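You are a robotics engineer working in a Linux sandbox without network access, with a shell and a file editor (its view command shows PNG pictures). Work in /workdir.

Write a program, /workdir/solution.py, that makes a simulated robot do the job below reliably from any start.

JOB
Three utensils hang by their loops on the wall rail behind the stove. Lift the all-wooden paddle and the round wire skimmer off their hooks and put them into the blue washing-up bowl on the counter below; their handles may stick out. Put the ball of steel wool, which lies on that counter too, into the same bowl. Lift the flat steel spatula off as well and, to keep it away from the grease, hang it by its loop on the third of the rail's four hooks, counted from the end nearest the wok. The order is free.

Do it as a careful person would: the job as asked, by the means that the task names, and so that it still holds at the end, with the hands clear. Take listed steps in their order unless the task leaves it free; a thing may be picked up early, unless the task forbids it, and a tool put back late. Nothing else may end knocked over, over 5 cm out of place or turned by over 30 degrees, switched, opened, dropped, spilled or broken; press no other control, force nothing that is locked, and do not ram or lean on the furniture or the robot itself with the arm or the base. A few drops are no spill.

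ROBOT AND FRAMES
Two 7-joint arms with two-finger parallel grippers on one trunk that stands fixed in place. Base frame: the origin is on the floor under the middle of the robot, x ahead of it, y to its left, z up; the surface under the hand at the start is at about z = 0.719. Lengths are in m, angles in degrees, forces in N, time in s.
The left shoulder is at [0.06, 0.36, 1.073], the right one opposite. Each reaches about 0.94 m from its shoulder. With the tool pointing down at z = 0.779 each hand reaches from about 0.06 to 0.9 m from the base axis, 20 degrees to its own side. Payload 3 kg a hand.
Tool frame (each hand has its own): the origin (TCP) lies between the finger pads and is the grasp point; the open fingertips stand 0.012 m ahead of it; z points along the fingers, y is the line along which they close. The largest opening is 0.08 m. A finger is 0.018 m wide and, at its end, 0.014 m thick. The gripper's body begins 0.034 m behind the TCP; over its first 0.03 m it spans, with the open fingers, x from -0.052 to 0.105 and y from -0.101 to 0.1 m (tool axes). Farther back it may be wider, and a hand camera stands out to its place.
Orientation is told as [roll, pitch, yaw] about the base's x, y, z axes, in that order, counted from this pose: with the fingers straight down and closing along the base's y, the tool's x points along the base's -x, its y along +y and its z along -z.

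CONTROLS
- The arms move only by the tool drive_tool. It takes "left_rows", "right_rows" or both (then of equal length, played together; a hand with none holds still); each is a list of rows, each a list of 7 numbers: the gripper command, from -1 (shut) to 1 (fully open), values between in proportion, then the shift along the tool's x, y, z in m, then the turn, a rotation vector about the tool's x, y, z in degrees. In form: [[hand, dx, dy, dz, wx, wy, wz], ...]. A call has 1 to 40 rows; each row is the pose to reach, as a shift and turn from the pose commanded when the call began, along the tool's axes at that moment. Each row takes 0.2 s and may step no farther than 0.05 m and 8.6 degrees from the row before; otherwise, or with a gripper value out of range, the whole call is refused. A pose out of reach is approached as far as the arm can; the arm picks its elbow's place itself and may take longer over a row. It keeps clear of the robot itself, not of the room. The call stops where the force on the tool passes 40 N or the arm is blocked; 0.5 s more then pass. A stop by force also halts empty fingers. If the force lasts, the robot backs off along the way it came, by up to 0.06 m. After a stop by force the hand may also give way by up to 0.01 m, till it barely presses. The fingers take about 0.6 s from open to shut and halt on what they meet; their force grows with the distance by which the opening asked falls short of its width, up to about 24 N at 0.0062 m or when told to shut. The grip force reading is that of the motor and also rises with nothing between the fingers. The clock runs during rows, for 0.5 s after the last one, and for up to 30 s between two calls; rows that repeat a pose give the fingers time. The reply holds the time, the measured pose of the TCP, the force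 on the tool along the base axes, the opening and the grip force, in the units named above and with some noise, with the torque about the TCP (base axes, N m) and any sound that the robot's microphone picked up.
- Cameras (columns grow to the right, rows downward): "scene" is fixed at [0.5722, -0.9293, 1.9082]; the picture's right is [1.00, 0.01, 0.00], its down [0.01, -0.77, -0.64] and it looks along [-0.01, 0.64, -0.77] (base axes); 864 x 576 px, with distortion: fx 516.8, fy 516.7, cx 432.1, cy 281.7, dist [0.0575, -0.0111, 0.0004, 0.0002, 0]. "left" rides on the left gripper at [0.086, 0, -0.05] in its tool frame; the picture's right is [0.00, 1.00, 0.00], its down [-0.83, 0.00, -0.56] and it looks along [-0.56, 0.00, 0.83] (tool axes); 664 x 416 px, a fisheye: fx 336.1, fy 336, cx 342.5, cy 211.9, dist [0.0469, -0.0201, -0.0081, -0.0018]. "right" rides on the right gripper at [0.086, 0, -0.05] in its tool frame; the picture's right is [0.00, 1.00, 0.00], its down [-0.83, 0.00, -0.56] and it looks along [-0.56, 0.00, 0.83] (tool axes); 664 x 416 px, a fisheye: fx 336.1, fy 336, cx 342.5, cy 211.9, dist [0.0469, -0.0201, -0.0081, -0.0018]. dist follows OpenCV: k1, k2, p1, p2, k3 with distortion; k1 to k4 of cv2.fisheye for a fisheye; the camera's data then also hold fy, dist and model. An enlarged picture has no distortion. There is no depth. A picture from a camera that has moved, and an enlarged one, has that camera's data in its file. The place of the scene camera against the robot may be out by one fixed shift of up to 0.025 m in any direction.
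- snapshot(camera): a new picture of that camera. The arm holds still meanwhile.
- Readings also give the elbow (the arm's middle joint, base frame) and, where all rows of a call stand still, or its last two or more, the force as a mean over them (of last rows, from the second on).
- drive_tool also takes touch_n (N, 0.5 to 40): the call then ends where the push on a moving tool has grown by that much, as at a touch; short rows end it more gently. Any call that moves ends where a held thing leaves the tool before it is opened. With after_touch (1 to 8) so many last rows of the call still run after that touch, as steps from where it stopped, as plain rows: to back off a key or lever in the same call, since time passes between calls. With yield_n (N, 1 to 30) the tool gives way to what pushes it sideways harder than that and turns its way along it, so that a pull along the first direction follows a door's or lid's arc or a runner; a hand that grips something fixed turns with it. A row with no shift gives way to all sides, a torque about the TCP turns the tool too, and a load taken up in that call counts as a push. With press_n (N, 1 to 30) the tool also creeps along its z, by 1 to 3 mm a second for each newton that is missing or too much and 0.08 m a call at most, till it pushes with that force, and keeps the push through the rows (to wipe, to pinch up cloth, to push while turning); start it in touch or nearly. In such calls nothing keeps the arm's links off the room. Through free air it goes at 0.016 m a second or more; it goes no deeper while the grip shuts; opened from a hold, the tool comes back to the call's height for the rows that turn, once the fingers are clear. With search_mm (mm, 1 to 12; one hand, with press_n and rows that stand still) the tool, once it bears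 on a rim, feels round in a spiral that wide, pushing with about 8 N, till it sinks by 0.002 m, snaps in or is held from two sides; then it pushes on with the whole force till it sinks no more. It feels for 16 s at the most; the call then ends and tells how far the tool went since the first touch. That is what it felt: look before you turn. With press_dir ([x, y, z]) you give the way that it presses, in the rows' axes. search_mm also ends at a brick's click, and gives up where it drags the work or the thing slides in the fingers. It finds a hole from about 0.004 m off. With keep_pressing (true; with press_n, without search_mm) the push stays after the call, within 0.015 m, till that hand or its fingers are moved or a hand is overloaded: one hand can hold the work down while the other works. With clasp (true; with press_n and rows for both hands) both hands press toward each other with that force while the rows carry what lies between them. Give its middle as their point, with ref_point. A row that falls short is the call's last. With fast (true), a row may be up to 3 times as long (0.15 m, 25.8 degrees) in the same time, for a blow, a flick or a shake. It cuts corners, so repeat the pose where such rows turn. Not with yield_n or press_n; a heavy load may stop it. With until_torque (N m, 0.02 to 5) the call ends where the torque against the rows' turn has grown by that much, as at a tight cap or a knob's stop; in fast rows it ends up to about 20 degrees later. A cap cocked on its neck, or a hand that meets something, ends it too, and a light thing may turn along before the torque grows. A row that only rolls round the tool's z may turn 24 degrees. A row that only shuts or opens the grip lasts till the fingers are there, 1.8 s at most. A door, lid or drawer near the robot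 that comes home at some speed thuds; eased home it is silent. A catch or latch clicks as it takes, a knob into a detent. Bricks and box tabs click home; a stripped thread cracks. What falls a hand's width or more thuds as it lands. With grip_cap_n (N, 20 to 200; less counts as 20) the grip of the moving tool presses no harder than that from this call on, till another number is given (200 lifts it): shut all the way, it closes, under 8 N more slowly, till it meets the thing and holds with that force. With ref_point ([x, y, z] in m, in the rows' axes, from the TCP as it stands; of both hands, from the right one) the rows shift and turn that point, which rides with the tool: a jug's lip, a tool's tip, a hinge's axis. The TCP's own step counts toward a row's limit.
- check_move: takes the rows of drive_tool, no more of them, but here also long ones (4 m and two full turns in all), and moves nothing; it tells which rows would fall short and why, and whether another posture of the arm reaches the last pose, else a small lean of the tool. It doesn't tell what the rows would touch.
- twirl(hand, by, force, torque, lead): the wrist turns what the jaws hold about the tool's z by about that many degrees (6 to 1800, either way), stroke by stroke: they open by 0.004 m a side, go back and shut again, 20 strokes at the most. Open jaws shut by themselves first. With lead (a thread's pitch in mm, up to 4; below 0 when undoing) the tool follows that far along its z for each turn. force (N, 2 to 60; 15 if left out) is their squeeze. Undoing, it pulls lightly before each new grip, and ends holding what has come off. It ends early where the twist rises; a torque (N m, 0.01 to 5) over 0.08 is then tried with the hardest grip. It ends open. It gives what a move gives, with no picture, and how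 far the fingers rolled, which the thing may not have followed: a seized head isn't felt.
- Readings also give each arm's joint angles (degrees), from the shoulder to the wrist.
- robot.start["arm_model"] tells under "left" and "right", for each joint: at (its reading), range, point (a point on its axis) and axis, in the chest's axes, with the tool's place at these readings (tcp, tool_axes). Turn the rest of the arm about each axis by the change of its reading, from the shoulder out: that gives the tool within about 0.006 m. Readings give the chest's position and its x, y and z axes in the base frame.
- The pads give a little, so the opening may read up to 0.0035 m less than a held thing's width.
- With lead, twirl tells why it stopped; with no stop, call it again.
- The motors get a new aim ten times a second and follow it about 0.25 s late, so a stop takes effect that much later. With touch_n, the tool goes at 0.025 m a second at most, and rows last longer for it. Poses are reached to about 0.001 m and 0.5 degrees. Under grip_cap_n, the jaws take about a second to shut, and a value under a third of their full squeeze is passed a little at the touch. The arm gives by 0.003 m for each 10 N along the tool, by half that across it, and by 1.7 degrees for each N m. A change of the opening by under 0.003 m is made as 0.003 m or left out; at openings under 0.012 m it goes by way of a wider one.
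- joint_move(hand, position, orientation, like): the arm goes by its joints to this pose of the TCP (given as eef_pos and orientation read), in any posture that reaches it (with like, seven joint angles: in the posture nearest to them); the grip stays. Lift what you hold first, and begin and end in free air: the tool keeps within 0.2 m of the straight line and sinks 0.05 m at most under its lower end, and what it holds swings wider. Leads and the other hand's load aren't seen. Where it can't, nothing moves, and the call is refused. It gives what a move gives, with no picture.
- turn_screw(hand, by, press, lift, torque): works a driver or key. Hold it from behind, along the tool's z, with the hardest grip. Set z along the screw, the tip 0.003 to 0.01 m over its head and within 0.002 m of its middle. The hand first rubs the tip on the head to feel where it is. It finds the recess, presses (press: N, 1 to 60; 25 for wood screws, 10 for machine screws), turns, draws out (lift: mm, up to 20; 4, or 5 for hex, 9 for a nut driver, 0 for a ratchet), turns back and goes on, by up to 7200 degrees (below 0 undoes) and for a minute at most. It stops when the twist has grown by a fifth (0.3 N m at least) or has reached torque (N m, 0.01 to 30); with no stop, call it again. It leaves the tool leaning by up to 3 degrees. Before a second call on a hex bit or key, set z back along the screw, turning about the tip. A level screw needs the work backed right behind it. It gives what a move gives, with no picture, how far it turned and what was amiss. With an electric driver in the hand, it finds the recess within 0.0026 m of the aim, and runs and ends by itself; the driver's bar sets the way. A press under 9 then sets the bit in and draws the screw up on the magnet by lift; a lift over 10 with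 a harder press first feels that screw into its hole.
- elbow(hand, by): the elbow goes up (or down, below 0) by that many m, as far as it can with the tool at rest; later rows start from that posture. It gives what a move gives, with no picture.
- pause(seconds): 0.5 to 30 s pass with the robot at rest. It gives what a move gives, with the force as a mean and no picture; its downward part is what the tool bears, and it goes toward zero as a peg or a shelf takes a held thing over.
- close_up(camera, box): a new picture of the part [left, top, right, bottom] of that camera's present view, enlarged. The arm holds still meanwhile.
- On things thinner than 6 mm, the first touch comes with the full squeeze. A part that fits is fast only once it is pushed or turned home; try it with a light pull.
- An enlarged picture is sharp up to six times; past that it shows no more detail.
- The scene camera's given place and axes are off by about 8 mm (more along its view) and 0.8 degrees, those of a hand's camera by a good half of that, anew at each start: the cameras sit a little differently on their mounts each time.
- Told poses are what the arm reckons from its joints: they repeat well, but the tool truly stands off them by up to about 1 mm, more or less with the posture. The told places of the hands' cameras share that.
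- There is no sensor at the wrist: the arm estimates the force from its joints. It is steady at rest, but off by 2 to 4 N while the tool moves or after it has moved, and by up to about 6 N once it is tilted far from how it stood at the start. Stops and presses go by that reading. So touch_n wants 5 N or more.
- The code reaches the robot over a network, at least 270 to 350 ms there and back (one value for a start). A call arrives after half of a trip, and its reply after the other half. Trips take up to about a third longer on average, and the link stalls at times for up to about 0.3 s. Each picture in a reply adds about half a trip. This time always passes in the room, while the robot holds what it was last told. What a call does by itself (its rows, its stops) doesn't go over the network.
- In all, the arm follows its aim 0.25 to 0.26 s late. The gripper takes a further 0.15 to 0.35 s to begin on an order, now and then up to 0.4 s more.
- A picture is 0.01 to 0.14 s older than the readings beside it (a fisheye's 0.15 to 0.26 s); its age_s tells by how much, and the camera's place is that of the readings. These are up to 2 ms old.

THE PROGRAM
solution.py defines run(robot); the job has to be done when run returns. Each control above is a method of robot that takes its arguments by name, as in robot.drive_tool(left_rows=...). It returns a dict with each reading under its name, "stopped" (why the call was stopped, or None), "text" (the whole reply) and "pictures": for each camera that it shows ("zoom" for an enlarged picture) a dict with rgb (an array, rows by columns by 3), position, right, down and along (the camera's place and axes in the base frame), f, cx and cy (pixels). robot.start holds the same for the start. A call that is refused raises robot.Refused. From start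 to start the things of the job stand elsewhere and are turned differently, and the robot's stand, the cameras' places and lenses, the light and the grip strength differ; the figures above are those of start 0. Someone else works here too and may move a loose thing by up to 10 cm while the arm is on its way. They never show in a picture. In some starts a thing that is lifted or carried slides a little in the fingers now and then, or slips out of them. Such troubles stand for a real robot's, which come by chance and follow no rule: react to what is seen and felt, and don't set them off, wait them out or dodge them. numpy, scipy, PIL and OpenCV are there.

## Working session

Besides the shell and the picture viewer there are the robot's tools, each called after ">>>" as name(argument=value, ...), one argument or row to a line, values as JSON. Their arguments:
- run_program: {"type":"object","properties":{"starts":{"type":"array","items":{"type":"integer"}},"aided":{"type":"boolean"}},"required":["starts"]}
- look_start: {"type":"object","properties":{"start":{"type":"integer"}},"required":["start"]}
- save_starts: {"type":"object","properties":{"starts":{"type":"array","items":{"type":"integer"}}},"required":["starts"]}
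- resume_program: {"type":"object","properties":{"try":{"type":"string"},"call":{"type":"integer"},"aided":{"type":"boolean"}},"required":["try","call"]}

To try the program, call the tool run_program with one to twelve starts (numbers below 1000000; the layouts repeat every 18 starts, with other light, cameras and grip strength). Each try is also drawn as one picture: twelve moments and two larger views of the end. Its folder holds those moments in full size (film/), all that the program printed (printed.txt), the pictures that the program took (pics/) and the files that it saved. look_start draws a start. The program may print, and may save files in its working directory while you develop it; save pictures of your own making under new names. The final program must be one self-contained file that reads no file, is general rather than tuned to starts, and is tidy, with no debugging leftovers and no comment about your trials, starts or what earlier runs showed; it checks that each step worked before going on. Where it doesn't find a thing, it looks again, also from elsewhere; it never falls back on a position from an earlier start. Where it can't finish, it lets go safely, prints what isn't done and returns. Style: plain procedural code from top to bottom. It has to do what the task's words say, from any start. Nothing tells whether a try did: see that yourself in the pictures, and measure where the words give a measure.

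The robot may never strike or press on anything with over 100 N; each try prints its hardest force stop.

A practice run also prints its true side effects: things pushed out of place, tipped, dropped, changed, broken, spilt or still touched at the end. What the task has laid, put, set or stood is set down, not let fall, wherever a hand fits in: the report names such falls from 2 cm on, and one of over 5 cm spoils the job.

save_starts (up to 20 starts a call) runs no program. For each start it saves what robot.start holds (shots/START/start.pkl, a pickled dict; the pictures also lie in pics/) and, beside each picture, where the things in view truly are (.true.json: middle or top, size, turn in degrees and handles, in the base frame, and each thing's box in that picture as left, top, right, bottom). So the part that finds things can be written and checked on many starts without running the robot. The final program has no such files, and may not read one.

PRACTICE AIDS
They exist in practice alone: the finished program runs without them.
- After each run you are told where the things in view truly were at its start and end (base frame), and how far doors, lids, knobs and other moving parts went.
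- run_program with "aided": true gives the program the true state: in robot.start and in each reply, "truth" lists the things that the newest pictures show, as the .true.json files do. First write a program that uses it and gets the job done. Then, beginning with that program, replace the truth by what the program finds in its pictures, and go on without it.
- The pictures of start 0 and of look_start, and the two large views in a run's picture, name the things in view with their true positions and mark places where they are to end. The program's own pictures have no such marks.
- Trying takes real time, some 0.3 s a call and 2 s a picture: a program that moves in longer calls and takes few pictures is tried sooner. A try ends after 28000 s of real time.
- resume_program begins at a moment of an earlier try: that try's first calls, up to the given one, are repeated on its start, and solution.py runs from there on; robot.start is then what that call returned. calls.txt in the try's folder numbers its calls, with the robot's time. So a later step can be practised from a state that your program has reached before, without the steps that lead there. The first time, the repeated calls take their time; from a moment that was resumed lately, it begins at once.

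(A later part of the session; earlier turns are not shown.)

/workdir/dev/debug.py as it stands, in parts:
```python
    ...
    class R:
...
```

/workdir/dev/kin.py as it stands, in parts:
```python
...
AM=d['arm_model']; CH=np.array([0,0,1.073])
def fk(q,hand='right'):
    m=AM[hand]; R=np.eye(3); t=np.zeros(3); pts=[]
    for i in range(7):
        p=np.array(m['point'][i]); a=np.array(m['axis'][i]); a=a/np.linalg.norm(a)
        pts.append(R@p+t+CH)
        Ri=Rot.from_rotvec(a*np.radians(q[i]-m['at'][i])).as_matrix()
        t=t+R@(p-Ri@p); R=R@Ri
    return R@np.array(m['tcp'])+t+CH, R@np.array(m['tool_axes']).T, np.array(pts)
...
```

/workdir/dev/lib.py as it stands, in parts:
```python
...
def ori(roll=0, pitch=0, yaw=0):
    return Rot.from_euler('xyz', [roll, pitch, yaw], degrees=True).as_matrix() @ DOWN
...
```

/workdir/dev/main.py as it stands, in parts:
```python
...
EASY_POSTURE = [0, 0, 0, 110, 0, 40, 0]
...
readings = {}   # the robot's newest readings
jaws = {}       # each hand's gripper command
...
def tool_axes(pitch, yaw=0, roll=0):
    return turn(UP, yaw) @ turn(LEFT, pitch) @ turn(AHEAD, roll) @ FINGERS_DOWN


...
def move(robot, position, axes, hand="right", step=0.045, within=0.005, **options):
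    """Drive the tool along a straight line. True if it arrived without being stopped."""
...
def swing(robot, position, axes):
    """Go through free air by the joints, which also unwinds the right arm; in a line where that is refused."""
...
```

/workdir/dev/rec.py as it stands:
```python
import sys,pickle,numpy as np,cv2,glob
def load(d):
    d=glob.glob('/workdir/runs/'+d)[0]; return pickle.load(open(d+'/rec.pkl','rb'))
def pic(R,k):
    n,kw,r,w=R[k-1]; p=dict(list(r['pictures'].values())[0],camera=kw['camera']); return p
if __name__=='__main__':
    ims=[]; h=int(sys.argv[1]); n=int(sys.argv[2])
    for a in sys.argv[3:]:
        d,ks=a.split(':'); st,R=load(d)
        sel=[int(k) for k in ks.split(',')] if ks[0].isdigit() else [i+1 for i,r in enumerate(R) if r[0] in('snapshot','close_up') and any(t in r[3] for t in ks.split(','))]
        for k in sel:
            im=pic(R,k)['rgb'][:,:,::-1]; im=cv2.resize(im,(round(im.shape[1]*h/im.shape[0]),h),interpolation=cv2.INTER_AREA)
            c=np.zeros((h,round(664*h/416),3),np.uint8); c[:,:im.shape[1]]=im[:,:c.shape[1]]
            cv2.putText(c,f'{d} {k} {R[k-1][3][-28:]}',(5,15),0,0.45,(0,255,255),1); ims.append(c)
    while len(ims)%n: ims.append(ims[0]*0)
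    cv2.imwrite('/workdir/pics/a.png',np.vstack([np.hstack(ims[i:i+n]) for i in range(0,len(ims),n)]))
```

View /workdir/pics/a.png

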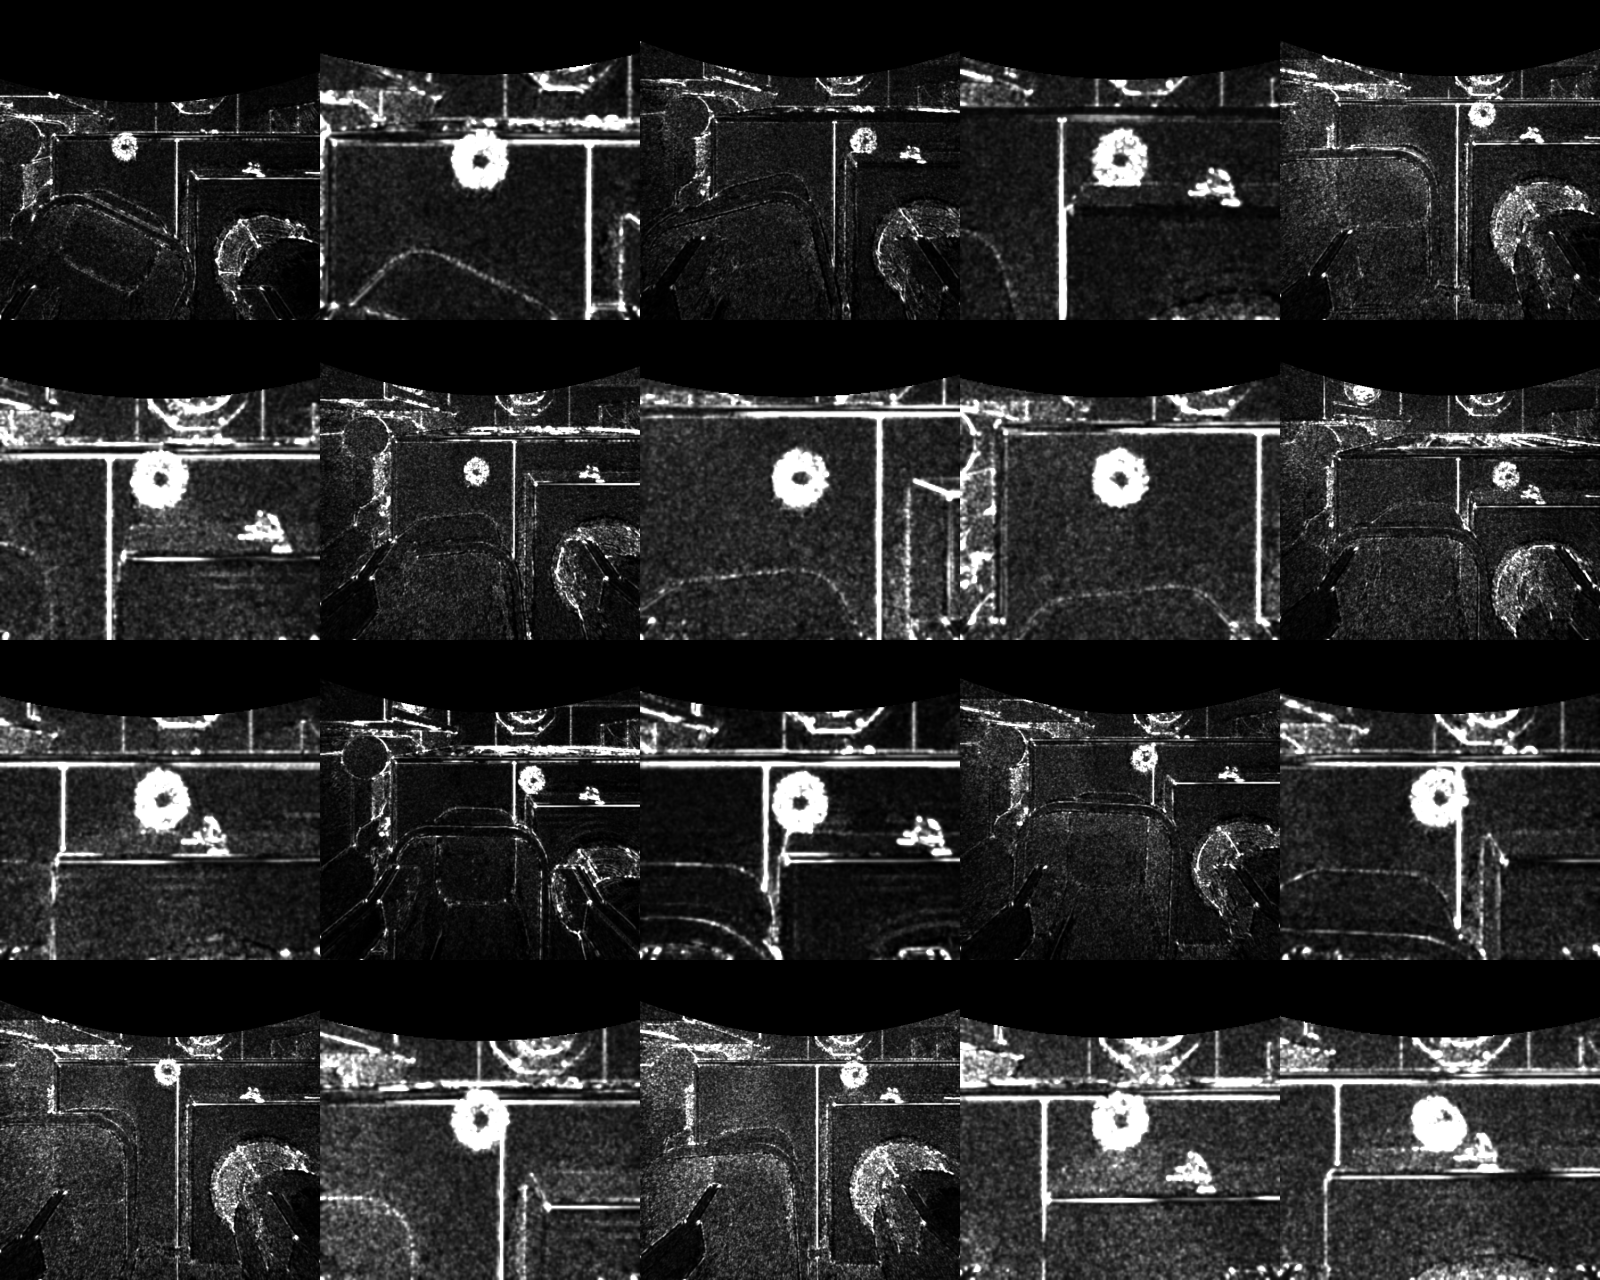

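```bash
cd /workdir/dev; python rec.py 330 3 010_start23:79 010_start24:survey_rail; cat > k2.py <<'E'
from kin import *
np.set_printoptions(precision=0,suppress=True,linewidth=200)
print(np.array(AM['right']['range']).tolist())
q=np.array(AM['right']['at']); print(np.round(fk(q)[2],3).tolist(), fk(q)[0].tolist())
S=np.array([0.06,-0.36,1.073])
def swivel(q):
    P=fk(q)[2]; w=P[5]-S; w/=np.linalg.norm(w); up=np.array([0,0,1.])-w*w[2]; up/=np.linalg.norm(up); r=np.cross(w,up); e=P[3]-S
    return np.degrees(np.arctan2(e@r,e@up))
def iks(p,R,sw,q0):
    rg=np.array(AM['right']['range'],float); rg[5,0]=1
    def f(q):
        a,A,_=fk(q); return np.r_[(a-p)*100,Rot.from_matrix(R.T@A).as_rotvec(degrees=True)*0.5,(swivel(q)-sw)*0.05,(q-q0)*1e-4]
    s=least_squares(f,np.clip(q0,rg[:,0]+.1,rg[:,1]-.1),bounds=(rg[:,0],rg[:,1])); return s.x,np.abs(s.fun[:6]).max()
if __name__=='__main__':
  for sw in (40,60,80):
    print('swivel',sw); q0=np.array([-60,45,70,100,-70,30,20.])
    for x0,y in ((.858,-.42),(.858,-.11),(.958,-.42),(.958,-.16)):
        out=[]
        for p,o in (([x0-.17,y,1.29],-60),([x0,y,1.29],-80),([x0-.094,y,1.336],-44)):
            q,e=iks(np.array(p),ori(0,o,0),sw,q0); out.append(str(q)+('!' if e>.02 else ''))
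        print('  ',x0,y,*out,np.round(fk(q)[2][3],2).tolist())
    for p,o in (([.45,-.38,1.2],0),([.67,-.42,1.14],6),([.67,-.42,.745],0),([.73,-.44,.85],-20),([.36,-.27,1.08],10),([.317,-.177,.742],-10),([.31,-.177,.937],-10),([.312,-.279,.742],0),([.342,-.567,.742],0),([.39,-.116,.742],-30)):
        q,e=iks(np.array(p),ori(0,o,0),sw,q0); print('     ',p,o,q,'!' if e>.02 else '',np.round(fk(q)[2][3],2).tolist())
E
python k2.py
```

```text
[[-164.0, 164.0], [-99.0, 99.0], [-164.0, 164.0], [6.0, 174.0], [-164.0, 164.0], [-33.0, 179.0], [-209.0, 119.0]]
[[0.06, -0.36, 1.073], [0.06, -0.36, 1.073], [-0.121, -0.377, 1.331], [-0.054, -0.384, 1.378], [0.217, -0.422, 1.66], [0.217, -0.422, 1.66], [0.304, -0.431, 1.553]] [0.3045, -0.4308, 1.4531]
swivel 40
   0.858 -0.42 [-107.   36.  110.  118.  -70.   23.   41.] [ -55.   42.   65.   78. -109.    9.   73.] [-76.  32.  91.  88. -45.  50.  19.] [0.18, -0.5, 1.34]
   0.858 -0.11 [-61.  34. 103. 106. -90.  52.  73.] [ -23.   42.   63.   73. -116.   36.   84.] [-29.  33.  77.  73. -63.  64.  46.] [0.26, -0.38, 1.33]
   0.958 -0.42 [-76.  35.  86.  98. -67.  25.  36.] [-27.  58.  47.  45. -66.  10.  28.] [-37.  40.  60.  55. -42.  57.  10.] [0.29, -0.45, 1.29]
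   0.958 -0.16 [-45.  35.  82.  90. -85.  44.  63.] [   1.   85.  132.   27. -164.   39.   34.]! [  1.  48.  49.  30. -54.  69.  25.] [0.33, -0.29, 1.24]
      [0.45, -0.38, 1.2] 0 [-127.   43.  140.  128.  -26.   88.   23.]  [-0.0, -0.53, 1.35]
      [0.67, -0.42, 1.14] 6 [-64.  36.  78.  88. -33.  91.  15.]  [0.22, -0.5, 1.32]
      [0.67, -0.42, 0.745] 0 [-51.  58.  47. 106. -61.  46.  30.]  [0.3, -0.55, 1.19]
      [0.73, -0.44, 0.85] -20 [-58.  53.  54. 107. -70.  33.  35.]  [0.27, -0.56, 1.23]
      [0.36, -0.27, 1.08] 10 [-117.   50.  139.  149.  -24.   83.   42.]  [0.02, -0.56, 1.32]
      [0.317, -0.177, 0.742] -10 [ -45.   44.   57.  158. -113.   40.  115.]  [0.29, -0.49, 1.27]
      [0.31, -0.177, 0.937] -10 [-98.  49. 125. 171. -61.  52.  80.]  [0.1, -0.57, 1.32]
      [0.312, -0.279, 0.742] 0 [ -70.   44.   56.  163. -105.   36.   86.]  [0.21, -0.57, 1.27]
      [0.342, -0.567, 0.742] 0 [-113.   46.   56.  151.  -92.   37.   25.]  [0.02, -0.63, 1.26]
      [0.39, -0.116, 0.742] -30 [ -44.   67.   64.  151. -132.   69.  119.] ! [0.33, -0.52, 1.16]
swivel 60
   0.858 -0.42 [-97.  53. 112. 117. -86.  39.  46.] [ -61.   55.   83.   81. -116.   20.   63.] [-73.  46. 101.  86. -64.  60.  26.] [0.2, -0.54, 1.3]
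   0.858 -0.11 [ -54.   50.  109.  107. -102.   67.   72.] [ -29.   55.   82.   75. -128.   46.   77.] [-31.  46.  93.  72. -80.  74.  49.] [0.29, -0.4, 1.3]
   0.958 -0.42 [-76.  51.  97.  97. -85.  38.  41.] [-31.  65.  68.  43. -87.  16.  30.] [-42.  49.  80.  53. -62.  64.  15.] [0.3, -0.46, 1.27]
   0.958 -0.16 [ -46.   50.   95.   90. -100.   57.   62.] [   1.   85.  132.   27. -164.   39.   34.]! [ -1.  54.  70.  27. -75.  73.  26.] [0.33, -0.29, 1.24]
      [0.45, -0.38, 1.2] 0 [-110.   56.  133.  127.  -37.   97.   34.]  [0.04, -0.6, 1.3]
      [0.67, -0.42, 1.14] 6 [-65.  51.  92.  86. -48. 100.  23.]  [0.24, -0.55, 1.28]
      [0.67, -0.42, 0.745] 0 [-62.  73.  62. 104. -78.  60.  35.]  [0.27, -0.6, 1.13]
      [0.73, -0.44, 0.85] -20 [-67.  68.  69. 106. -87.  48.  39.]  [0.25, -0.61, 1.16]
      [0.36, -0.27, 1.08] 10 [-101.   63.  129.  147.  -35.   91.   54.]  [0.07, -0.62, 1.26]
      [0.317, -0.177, 0.742] -10 [ -58.   62.   63.  160. -117.   57.  107.]  [0.28, -0.57, 1.19]
      [0.31, -0.177, 0.937] -10 [-86.  65. 114. 169. -73.  69.  87.]  [0.15, -0.63, 1.24]
      [0.312, -0.279, 0.742] 0 [ -83.   60.   62.  164. -109.   54.   80.]  [0.17, -0.64, 1.2]
      [0.342, -0.567, 0.742] 0 [-125.   64.   64.  152.  -99.   55.   23.]  [-0.05, -0.65, 1.18]
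      [0.39, -0.116, 0.742] -30 [ -44.   68.   64.  152. -133.   70.  119.] ! [0.33, -0.52, 1.16]
swivel 80
   0.858 -0.42 [-89.  69. 116. 117. -98.  54.  45.] [ -62.   70.   97.   84. -124.   31.   54.] [-67.  60. 112.  86. -81.  72.  29.] [0.23, -0.57, 1.26]
   0.858 -0.11 [ -47.   67.  115.  108. -115.   81.   68.] [ -29.   69.   97.   77. -140.   55.   69.] [-28.  58. 107.  72. -97.  85.  49.] [0.32, -0.41, 1.26]
   0.958 -0.42 [-72.  67. 107.  97. -99.  52.  40.] [ -33.   73.   87.   44. -105.   23.   29.] [-42.  59.  97.  53. -81.  71.  17.] [0.31, -0.48, 1.24]
   0.958 -0.16 [ -43.   66.  106.   91. -114.   69.   58.] [   1.   85.  132.   27. -164.   39.   34.]! [ -2.  60.  93.  27. -98.  78.  26.] [0.33, -0.29, 1.24]
      [0.45, -0.38, 1.2] 0 [-96.  69. 131. 125. -47. 108.  44.]  [0.09, -0.64, 1.24]
      [0.67, -0.42, 1.14] 6 [-62.  65. 104.  84. -63. 110.  29.]  [0.26, -0.57, 1.22]
      [0.67, -0.42, 0.745] 0 [-68.  88.  74. 104. -92.  74.  36.]  [0.25, -0.62, 1.06]
      [0.73, -0.44, 0.85] -20 [ -72.   84.   80.  107. -100.   63.   38.]  [0.23, -0.64, 1.09]
      [0.36, -0.27, 1.08] 10 [-88.  78. 125. 146. -45. 103.  66.]  [0.14, -0.66, 1.19]
      [0.317, -0.177, 0.742] -10 [ -67.   79.   64.  162. -122.   73.   98.]  [0.25, -0.62, 1.1]
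      [0.31, -0.177, 0.937] -10 [-79.  83. 108. 168. -81.  87.  91.]  [0.2, -0.65, 1.13]
      [0.312, -0.279, 0.742] 0 [ -93.   77.   62.  166. -114.   71.   74.]  [0.12, -0.68, 1.1]
      [0.342, -0.567, 0.742] 0 [-134.   82.   68.  153. -106.   72.   19.]  [-0.11, -0.64, 1.09]
      [0.39, -0.116, 0.742] -30 [ -52.   82.   65.  153. -139.   80.  110.]  [0.32, -0.56, 1.08]
```

View /workdir/pics/a.png

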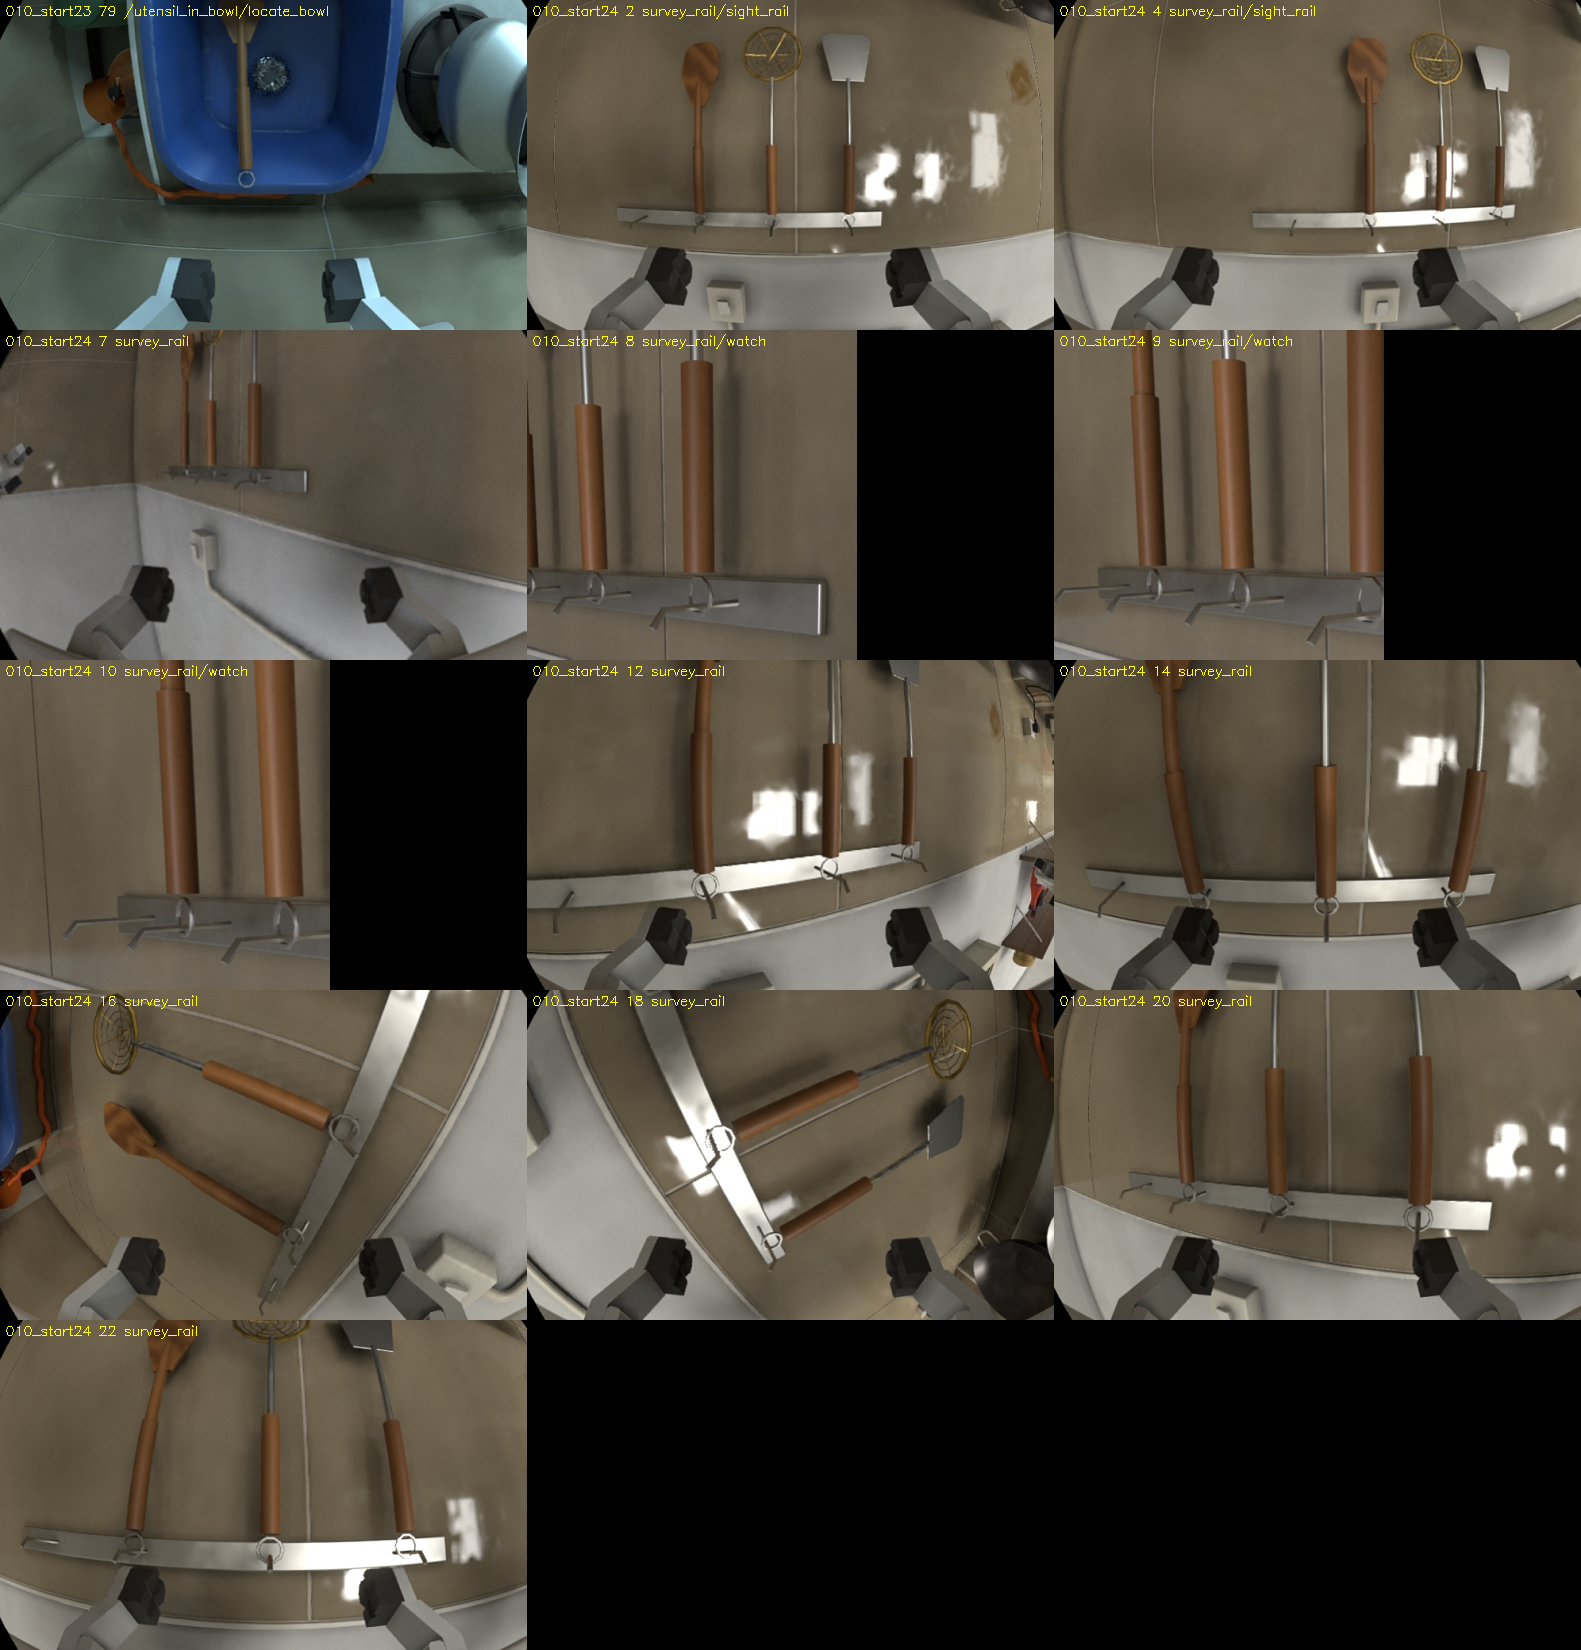

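```bash
cd /workdir/dev; cat > e7.py <<'E'

def run(robot):
    readings.update(robot.start); jaws.update(left=1.0, right=1.0)
    EASY_POSTURE[:] = [-75, 58, 95, 100, -85, 55, 45]
    for p, o in (((0.45,-0.38,1.3),0), ((0.6,-0.38,1.3),-20), ((0.5,-0.2,1.31),-58), ((0.5,-0.45,1.31),-58), ((0.69,-0.42,1.29),-60), ((0.36,-0.27,1.08),10), ((0.69,-0.11,1.29),-60),((0.45,-0.38,1.2),0)):
        swing(robot, np.array(p), tool_axes(o))
    move(robot, np.array([0.69,-0.37,1.29]), tool_axes(-60))
    for k in range(3):
        for p, o in (((0.76,-0.42,1.29),-80), ((0.69,-0.42,1.33),-44), ((0.69,-0.16,1.33),-44), ((0.6,-0.42,1.14),10), ((0.4,-0.42,1.1),10)):
            move(robot, np.array(p), tool_axes(o))
E
cat main.py e7.py debug.py > ../solution.py
```

```text
(no output)
```

>>> run_program(
  starts=[0],
  aided=true,
)

```text
start 0: the program ran to its end; ended at 68 s after 24 calls; force stops 0; side effects: none; picture: runs/011_start0/film.png
truly, at the start (base frame, m): wooden rice paddle middle [0.858, -0.42, 1.222], turned -90.0 degrees; washing up bowl middle [0.637, -0.428, 0.794], turned -91.0 degrees; noodle skimmer middle [0.859, -0.29, 1.21], turned -90.0 degrees; steel scourer middle [0.342, -0.567, 0.737], turned -148.0 degrees; wok spatula middle [0.858, -0.16, 1.217], turned -90.0 degrees; utensil peg three top [0.858, -0.42, 1.383], turned -90.0 degrees
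truly, at the end (base frame, m): wooden rice paddle middle [0.858, -0.42, 1.222], turned -90.0 degrees; washing up bowl middle [0.637, -0.428, 0.794], turned -91.0 degrees; noodle skimmer middle [0.859, -0.29, 1.21], turned -90.0 degrees; steel scourer middle [0.342, -0.567, 0.737], turned -148.0 degrees; wok spatula middle [0.858, -0.16, 1.217], turned -90.0 degrees; utensil peg three top [0.858, -0.42, 1.383], turned -90.0 degrees; sticky rice pot middle [0.58, -0.055, 0.943], turned 0.0 degrees
truly, parts that move: extractor fan switch turns from -10 (shut) to 10 (open) degrees: -10 at the start, -10 to -10 on the way, -10 at the end; right ring knob turns from 0 (shut) to 160 (open) degrees: -0 at the start, -0 to -0 on the way, -0 at the end
```

```bash
cd /workdir; sed -E 's/ F \[[^]]*\] gap [0-9.]+//' runs/011_start0/log.txt | cut -c1-200; grep "grasp_handle/set_jaws" runs/010_start21/log.txt | cut -c1-200
```

```text
1 swing t 5.2 [0.4501, -0.3798, 1.3001] [-0.1, 0.0, -0.2] q [-106, 50, 137, 110, -33, 108, 32]  
2 swing t 6.8 [0.5999, -0.3797, 1.2999] [-0.1, -19.8, 0.0] q [-95, 44, 123, 104, -46, 83, 28]  
3 swing t 9.6 [0.5001, -0.2006, 1.3102] [-0.2, -58.1, 0.2] q [-107, 51, 148, 138, -77, 58, 69]  
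4 swing t 17.2 [0.4997, -0.4505, 1.3104] [0.0, -57.9, 0.3] q [-3, -45, -8, 148, 12, 21, -21]  
5 swing t 22.4 [0.6894, -0.4205, 1.2902] [0.1, -60.1, 0.1] q [-96, 54, 112, 116, -87, 40, 46]  
6 swing t 24.8 [0.3596, -0.2702, 1.0803] [-0.1, 9.7, -0.1] q [-90, 76, 126, 146, -44, 101, 65]  
7 swing t 27.1 [0.6905, -0.1103, 1.29] [-0.6, -60.0, 0.3] q [-60, 34, 103, 106, -90, 53, 73]  
8 swing t 29.6 [0.4495, -0.3802, 1.2002] [0.0, -0.2, -0.1] q [-108, 57, 133, 127, -39, 98, 35]  
9  t 32.2 [0.6909, -0.3691, 1.2894] [0.5, -59.3, -0.5] q [-94, 48, 112, 116, -86, 40, 51]  
10  t 33.8 [0.7597, -0.4196, 1.2908] [-3.2, -80.5, 3.2] q [-83, 53, 98, 104, -125, 24, 75]  
11  t 35.6 [0.6899, -0.4206, 1.3296] [0.4, -44.0, -0.1] q [-92, 47, 114, 103, -62, 58, 29]  
12  t 37.7 [0.6904, -0.16, 1.3305] [0.2, -44.0, -0.3] q [-66, 26, 103, 96, -57, 57, 49]  
13  t 40.1 [0.6001, -0.4206, 1.1407] [0.0, 9.8, -0.1] q [-80, 44, 98, 100, -39, 97, 23]  
14  t 42.0 [0.4006, -0.4208, 1.1002] [-0.2, 9.8, -0.1] q [-117, 61, 127, 140, -40, 97, 32]  
15  t 45.3 [0.7612, -0.418, 1.2874] [0.2, -79.5, 0.0] q [-82, 57, 99, 105, -124, 27, 71]  
16  t 47.2 [0.6895, -0.421, 1.3302] [0.1, -44.0, 0.2] q [-90, 50, 115, 103, -66, 61, 30]  
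17  t 50.0 [0.692, -0.1609, 1.3289] [-0.1, -43.9, 0.0] q [-63, 31, 104, 96, -62, 61, 50]  
18  t 52.5 [0.6, -0.4194, 1.1394] [0.3, 9.8, -0.2] q [-79, 47, 99, 100, -42, 99, 25]  
19  t 55.1 [0.3998, -0.4196, 1.1] [-0.3, 9.9, 0.2] q [-115, 64, 126, 139, -42, 99, 34]  
20  t 59.1 [0.7596, -0.4221, 1.2903] [0.1, -79.9, -0.4] q [-82, 63, 102, 106, -126, 32, 67]  
21  t 61.7 [0.6905, -0.4192, 1.3299] [-0.1, -44.1, 0.4] q [-87, 54, 116, 103, -70, 64, 32]  
22  t 63.8 [0.6907, -0.1614, 1.3306] [-0.1, -43.8, -0.2] q [-60, 36, 106, 95, -68, 66, 52]  
23  t 66.2 [0.6007, -0.4185, 1.1389] [0.4, 9.9, 0.0] q [-77, 52, 102, 99, -46, 102, 28]  
24  t 68.2 [0.4005, -0.4216, 1.0996] [-0.4, 9.8, 0.3] q [-112, 68, 125, 139, -44, 102, 36]  
55 stow_utensil/grasp_handle/set_jaws t 104.2 [0.7039, -0.3618, 1.1406] [0.2, 6.0, 0.1] F [0.2, 1.3, -0.4] gap 0.0601 q [0, 20, -1, 80, 0, 86, 0]  
61 stow_utensil/grasp_handle/set_jaws t 115.1 [0.9558, -0.4194, 1.287] [0.4, -80.0, -1.9] F [-0.1, 1.2, 1.6] gap 0.0181 q [5, 48, -11, 50, 46, 3, -37]  
79 stow_utensil/grasp_handle/set_jaws t 151.9 [0.7033, -0.3607, 1.1401] [0.0, 5.7, 0.1] F [-0.7, 0.1, -0.4] gap 0.0601 q [30, 24, -38, 80, 14, 86, -8]  
85 stow_utensil/grasp_handle/set_jaws t 163.4 [0.9553, -0.2889, 1.2878] [0.4, -80.0, 1.5] F [0.3, 1.5, 2.6] gap 0.0181 q [-5, 48, 12, 49, -47, 4, 39]  
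105 rehang_spatula/grasp_handle/set_jaws t 203.2 [0.7866, -0.4191, 1.2849] [0.1, -59.8, -1.8] F [0.0, 1.1, 0.6] gap 0.0601 q [-38, 8, 34, 105, -4, 9, -1]  
111 rehang_spatula/grasp_handle/set_jaws t 215.4 [0.9568, -0.1596, 1.2769] [0.1, -80.1, 6.0] F [0.6, 2.2, 1.2] gap 0.0183 q [14, 57, -6, 36, -22, 8, 28]  
```

```bash
cd /workdir && ls dev runs | head -80 && wc -l dev/main.py && sed -n 1,300p dev/main.py
```

```text
dev:
cal.pkl
debug.py
e1.py
e2.py
e3.py
e4.py
e5.py
e6.py
e7.py
k2.py
kin.py
lay.py
lib.py
main.py
multi.py
rec.py
sheet.py
showshots.py
summ.py
t1.py
t2.py
t3.py
t4.py
util.py
vision.py

runs:
002_start0
003_start0
004_start2
005_start2
006_start0
007_start1
008_start12
008_start15
008_start17
008_start3
008_start5
008_start6
008_start7
008_start9
009_start4
009_start8
010_start18
010_start19
010_start20
010_start21
010_start23
010_start24
010_start25
010_start27
010_start28
010_start29
010_start30
010_start33
011_start0
814 dev/main.py
"""Put the paddle, the skimmer and the steel wool into the bowl and hang the spatula on the third hook.

The right arm does the handling. The left arm holds its camera beside the rail and watches the loops.
Lengths are in metres and angles in degrees, in the base frame unless said otherwise. A utensil's pose
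is the middle of its loop and a frame: x through the loop, z up the handle (the base axes as it hangs).
"""
import itertools

import cv2
import numpy as np
from scipy.optimize import least_squares
from scipy.spatial.transform import Rotation

AHEAD, LEFT, UP = UPRIGHT = np.eye(3)

# Sizes of the things.
COUNTER_Z = 0.719
WOOL_RADIUS = 0.037
RIM_Z, RIM_HALF, RIM_CORNER = COUNTER_Z + 0.15, np.array([0.18, 0.16]), 0.08
FLOOR_Z, FLOOR_HALF = COUNTER_Z + 0.007, np.array([0.1375, 0.1175])
STOVE_TOP, KNOB_TOP, KNOB_REACH, KNOB_INSET = COUNTER_Z + 0.09, COUNTER_Z + 0.072, 0.027, 0.095
HANDLE_RADIUS, HANDLE_LENGTH, LOOP_OVER_HANDLE = 0.0093, 0.116, 0.016
LOOP_TO_TIP = {"paddle": 0.322, "skimmer": 0.346, "spatula": 0.332}
HOOK_COUNT, TARGET_HOOK = 4, 3

# A hook, from the middle of a loop that hangs on it: its root, its tip, and the way (x, z, lean of
# the utensil) on which the loop passes along it without rubbing.
HOOK_ROOT, HOOK_TIP = np.array([0.028, 0, 0.005]), np.array([-0.032, 0, 0.016])
HOOK_PATH = np.array([(0, 0.0047, 0), (-0.015, 0.0053, 15), (-0.0243, 0.0062, 26), (-0.032, 0.0158, 36),
                      (-0.042, 0.029, 36)])
HOOK_NUDGES = 0.002 * np.array([0 * UP, 0 * UP, UP, -UP, LEFT, -LEFT])

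# The robot. The open hand is a set of boxes (lowest and highest corner) in the tool frame.
RIGHT_SHOULDER = np.array([0.06, -0.36, 1.073])
FINGERS_DOWN = np.diag([-1.0, 1.0, -1.0])
CAMERA_ON_TOOL = np.array([0.086, 0, -0.05])
HAND_BOXES = [((-0.009, 0.04, -0.034), (0.009, 0.056, 0.012)), ((-0.009, -0.056, -0.034), (0.009, -0.04, 0.012)),
              ((-0.024, -0.102, -0.1), (0.024, 0.102, -0.034)), ((-0.055, -0.015, -0.086), (-0.024, 0.015, -0.04)),
              ((0.024, -0.025, -0.09), (0.112, 0.025, -0.045)), ((-0.045, -0.045, -0.2), (0.045, 0.045, -0.1))]
EASY_POSTURE = [0, 0, 0, 110, 0, 40, 0]
FREE_AIR = np.array([0.45, -0.38, 1.2])

readings = {}   # the robot's newest readings
jaws = {}       # each hand's gripper command
mounts = {}     # how each hand camera sits off its told place: shift and turn (radians) in its own axes
known = {}      # what has been found in this run


class Trouble(Exception):
    """A step did not work out."""


def require(condition, complaint):
    if not condition:
        raise Trouble(complaint)


# ---------------------------------------------------------------- geometry

def length(v):
    return np.linalg.norm(v, axis=-1)


def unit(v):
    return v / length(v)[..., None]


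def turn(axis, degrees):
    return Rotation.from_rotvec(axis * degrees, degrees=True).as_matrix()


def turn_between(axes, other):
    return Rotation.from_matrix(axes.T @ other).as_rotvec(degrees=True)


def tool_axes(pitch, yaw=0, roll=0):
    return turn(UP, yaw) @ turn(LEFT, pitch) @ turn(AHEAD, roll) @ FINGERS_DOWN


def grid(origin, across, along, us, vs):
    return origin + us[None, :, None] * across + vs[:, None, None] * along


def level_grid(centre, z, half, cell):
    steps = np.arange(-half, half + cell / 2, cell)
    return grid(np.array([centre[0], centre[1], z]), LEFT, AHEAD, steps, steps)


def meeting_point(eyes, rays):
    """The point nearest to the rays, and by how much they miss it."""
    across = [np.eye(3) - np.outer(ray, ray) for ray in rays]
    point = np.linalg.lstsq(sum(across), sum(m @ eye for m, eye in zip(across, eyes)), rcond=None)[0]
    return point, max(length(m @ (point - eye)) for m, eye in zip(across, eyes))


def beyond_box(points, low, high):
    out = np.maximum(low - points, points - high)
    return length(np.maximum(out, 0)) + np.minimum(out.max(-1), 0)


def beyond_rim(points, centre, yaw):
    """Level distance from the outline of the bowl's rim; below zero inside it."""
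    half = RIM_HALF - RIM_CORNER
    return beyond_box(((points - centre) @ turn(UP, yaw))[..., :2], -half, half) - RIM_CORNER


# ---------------------------------------------------------------- moving

def tool_pose(hand="right"):
    roll, pitch, yaw = readings[hand + "_orientation"]
    return np.array(readings[hand + "_eef_pos"]), tool_axes(pitch, yaw, roll)


def rows_to(poses, hand="right"):
    position, axes = tool_pose(hand)
    return [[jaws[hand], *((p - position) @ axes).tolist(), *turn_between(axes, a).tolist()] for p, a in poses]


def move(robot, position, axes, hand="right", step=0.045, within=0.005, **options):
    """Drive the tool along a straight line. True if it arrived without being stopped."""
    for _ in range(2):
        start, start_axes = tool_pose(hand)
        spin = turn_between(start_axes, axes)
        count = min(40, 1 + int(max(length(position - start) / step, length(spin) / (8 if step > 0.01 else 3))))
        shares = np.arange(1, count + 1) / count
        poses = [(start + (position - start) * s, start_axes @ turn(spin, s)) for s in shares]
        readings.update(robot.drive_tool(**{hand + "_rows": rows_to(poses, hand)}, **options))
        if readings["stopped"]:
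            return False
        reached, reached_axes = tool_pose(hand)
        miss = max(length(position - reached), 0.001 * length(turn_between(reached_axes, axes)))
        if miss < within:
            break
    return miss < 0.005


def swing(robot, position, axes):
    """Go through free air by the joints, which also unwinds the right arm; in a line where that is refused."""
    orientation = Rotation.from_matrix(axes @ FINGERS_DOWN).as_euler("xyz", degrees=True)
    try:
        readings.update(robot.joint_move(hand="right", position=position.tolist(), orientation=orientation.tolist(),
                                         like=EASY_POSTURE))
    except robot.Refused:
        return move(robot, position, axes)
    return not readings["stopped"]


def in_reach(robot, poses):
    return "short" not in robot.check_move(right_rows=rows_to(poses))["text"]


def set_jaws(robot, opening):
    """Open the right hand that wide, or shut it with 0. Gives the gap that is left."""
    jaws["right"] = opening / 0.04 - 1
    readings.update(robot.drive_tool(right_rows=rows_to([tool_pose()] * 2)))
    return readings["right_finger_gap"]


def holding():
    return jaws["right"] == -1 and readings["right_finger_gap"] > 0.008


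def rise(robot):
    """From over the counter go straight up, then into free air and an easy posture."""
    position, axes = tool_pose()
    if position[2] < 1.0:
        move(robot, np.array([position[0], position[1], 1.0]), axes)
    move(robot, FREE_AIR, tool_axes(0))
    require(tool_pose()[0][2] > RIM_Z + 0.04 and swing(robot, FREE_AIR, tool_axes(0)), "the arm is not free")


# ---------------------------------------------------------------- pictures

def look(robot, camera="right"):
    return dict(robot.snapshot(camera=camera)["pictures"][camera], camera=camera)


def watch(robot, point, radius):
    """An enlarged picture of the left camera round a point."""
    view = known["side view"]
    half = min(150, radius * view["f"] / length(point - view["position"]))
    size = np.array(view["rgb"].shape[1::-1])
    corner = np.clip(project(view, point) - half, 0, size - 2 * half)
    box = [int(v) for v in (*corner, *(corner + 2 * half))]
    return dict(robot.close_up(camera="left", box=box)["pictures"]["zoom"], camera="left")


def camera_pose(pic, mount=None):
    mount = mounts[pic["camera"]] if mount is None else mount
    axes = np.array([pic["right"], pic["down"], pic["along"]])
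    return pic["position"] + mount[:3] @ axes, Rotation.from_rotvec(mount[3:]).as_matrix() @ axes


def project(pic, points):
    eye, axes = camera_pose(pic)
    x, y, z = np.moveaxis((points - eye) @ axes.T, -1, 0)
    if pic.get("model") == "fisheye":
        r = np.hypot(x, y) + 1e-12
        angle = np.minimum(np.arctan2(r, z), 1.3)
        scale = angle * np.polyval([*pic["dist"][::-1], 1], angle ** 2) / r
    else:
        scale = 1 / np.maximum(z, 1e-6)
    return np.stack([pic["cx"] + pic["f"] * x * scale, pic["cy"] + pic.get("fy", pic["f"]) * y * scale], -1)


def sample(pic, image, points):
    """What an image made from the picture shows at a grid of points in the room; nan out of view."""
    pixels = project(pic, points).clip(-9, 9999).astype(np.float32)
    return cv2.remap(image, pixels, None, cv2.INTER_LINEAR, borderValue=(np.nan,) * 3)


def colours(pic, blur):
    return cv2.GaussianBlur(pic["rgb"].astype(np.float32), (0, 0), blur)


def tint(pic, more, less):
    """By how much one colour ("r", "g" or "b") outweighs another, whatever the brightness."""
    rgb = colours(pic, 0.8)
    return (rgb[..., "rgb".index(more)] - rgb[..., "rgb".index(less)]) / (rgb.sum(2) + 20)


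def wood(pic):
    """From 0 to 1: how much redder than the wall each pixel is."""
    if "wood" not in pic:
        red = tint(pic, "r", "g")
        pic["wood"] = np.clip((red - np.median(red) - 0.015) / 0.07, 0, 1)
    return pic["wood"]


# ---------------------------------------------------------------- seeing the utensils

def sight_handles(pic):
    """Rays to the tops of the three largest upright wooden bars, from left to right."""
    eye = camera_pose(pic)[0]
    plane = grid(eye + 0.5 * AHEAD, LEFT, -UP, np.arange(-0.6, 0.6, 0.002), np.arange(-0.4, 0.3, 0.002))
    mask = (sample(pic, wood(pic), plane) > 0.5).astype(np.uint8)
    mask = cv2.morphologyEx(mask, cv2.MORPH_OPEN, np.ones((35, 3), np.uint8))
    count, labels, stats, _ = cv2.connectedComponentsWithStats(mask)
    tops = []
    for k in sorted(range(1, count), key=lambda k: -stats[k, cv2.CC_STAT_AREA]):
        row = stats[k, cv2.CC_STAT_TOP]
        columns = np.nonzero(labels[row + 10] == k)[0]
        if row > 0 and 3 <= len(columns) <= 25:
            tops.append(plane[row, columns].mean(0))
    return [unit(top - eye) for top in sorted(tops[:3], key=lambda top: -top[1])]


def wood_edges(pic, points, outward, reach):
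    """Move each point along its outward line to where the wood ends, and tell for which that worked."""
    steps = np.linspace(-reach, reach, 49)
    inside = sample(pic, wood(pic), points[:, None] + steps[None, :, None] * outward[:, None])
    gain = np.cumsum(np.nan_to_num(inside) - 0.5, axis=1)
    rough = steps[(gain - np.minimum.accumulate(gain, axis=1)).argmax(1)]
    pixel = 0.001 / length(project(pic, points + 0.001 * outward) - project(pic, points)).clip(0.001)
    steps = np.linspace(-3.5, 3.5, 29)
    lines = points[:, None] + (rough[:, None] + steps * pixel[:, None])[..., None] * outward[:, None]
    inside = sample(pic, wood(pic), lines)
    good = (inside[:, 0] - inside[:, -1] > 0.4) & (np.abs(rough) < 0.97 * reach)
    change = length(np.diff(np.nan_to_num(sample(pic, colours(pic, 0.5), lines)), axis=1))
    change = np.maximum(change - 0.5 * change.max(1, keepdims=True), 0) + 1e-9
    offset = rough + pixel * (change @ (steps[1:] + steps[:-1]) / 2) / change.sum(1)
    return points + offset[:, None] * outward, good


def handle_outline(pic, loop, axis, reach):
    """Find a handle's sides and upper end near where they are expected.

    For each point found: its depth under the loop, its offset from the handle's axis, and the
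    normal of the plane through the camera in which it was seen.
    """
    eye = camera_pose(pic)[0]
    sight = loop - LOOP_OVER_HANDLE * axis - eye
    side = unit(np.cross(axis, sight))
    crest = -np.cross(side, axis) * np.sign(sight @ axis)
    arc = np.radians(np.linspace(-45, 45, 8))[:, None]
    sides = np.repeat([side, -side], 20, axis=0)
    depth = LOOP_OVER_HANDLE + np.r_[np.tile(np.linspace(0.01, HANDLE_LENGTH - 0.01, 20), 2), np.zeros(8)]
    offset = HANDLE_RADIUS * np.r_[sides, np.cos(arc) * crest + np.sin(arc) * side]
    tangent = np.r_[np.tile(axis, (40, 1)), np.cos(arc) * side - np.sin(arc) * crest]
    outward = np.r_[sides, np.tile(unit(np.cross(sight, side)), (8, 1))]
    found, good = wood_edges(pic, loop - depth[:, None] * axis + offset, outward, reach)
    return depth[good], offset[good], unit(np.cross(tangent, found - eye))[good]


def soften(errors):
    """Keep outliers from ruling a fit."""
    return errors / (1 + errors ** 2 / 4) ** 0.35


def fit_rail(pics, loops):
    """Fit the hanging handles and the mounts of both hand cameras to all the pictures at once."""
    count = len(loops)
    cameras = list(mounts)

    def unpack(x):
        errors, loops, leans, shifts = np.split(x, [12, 12 + 3 * count, 12 + 5 * count])
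        return errors.reshape(2, 6), loops.reshape(-1, 3), leans.reshape(-1, 2), shifts.reshape(-1, 3)

    def misfit(x, outlines):
        errors, loops, leans, shifts = unpack(x)
```

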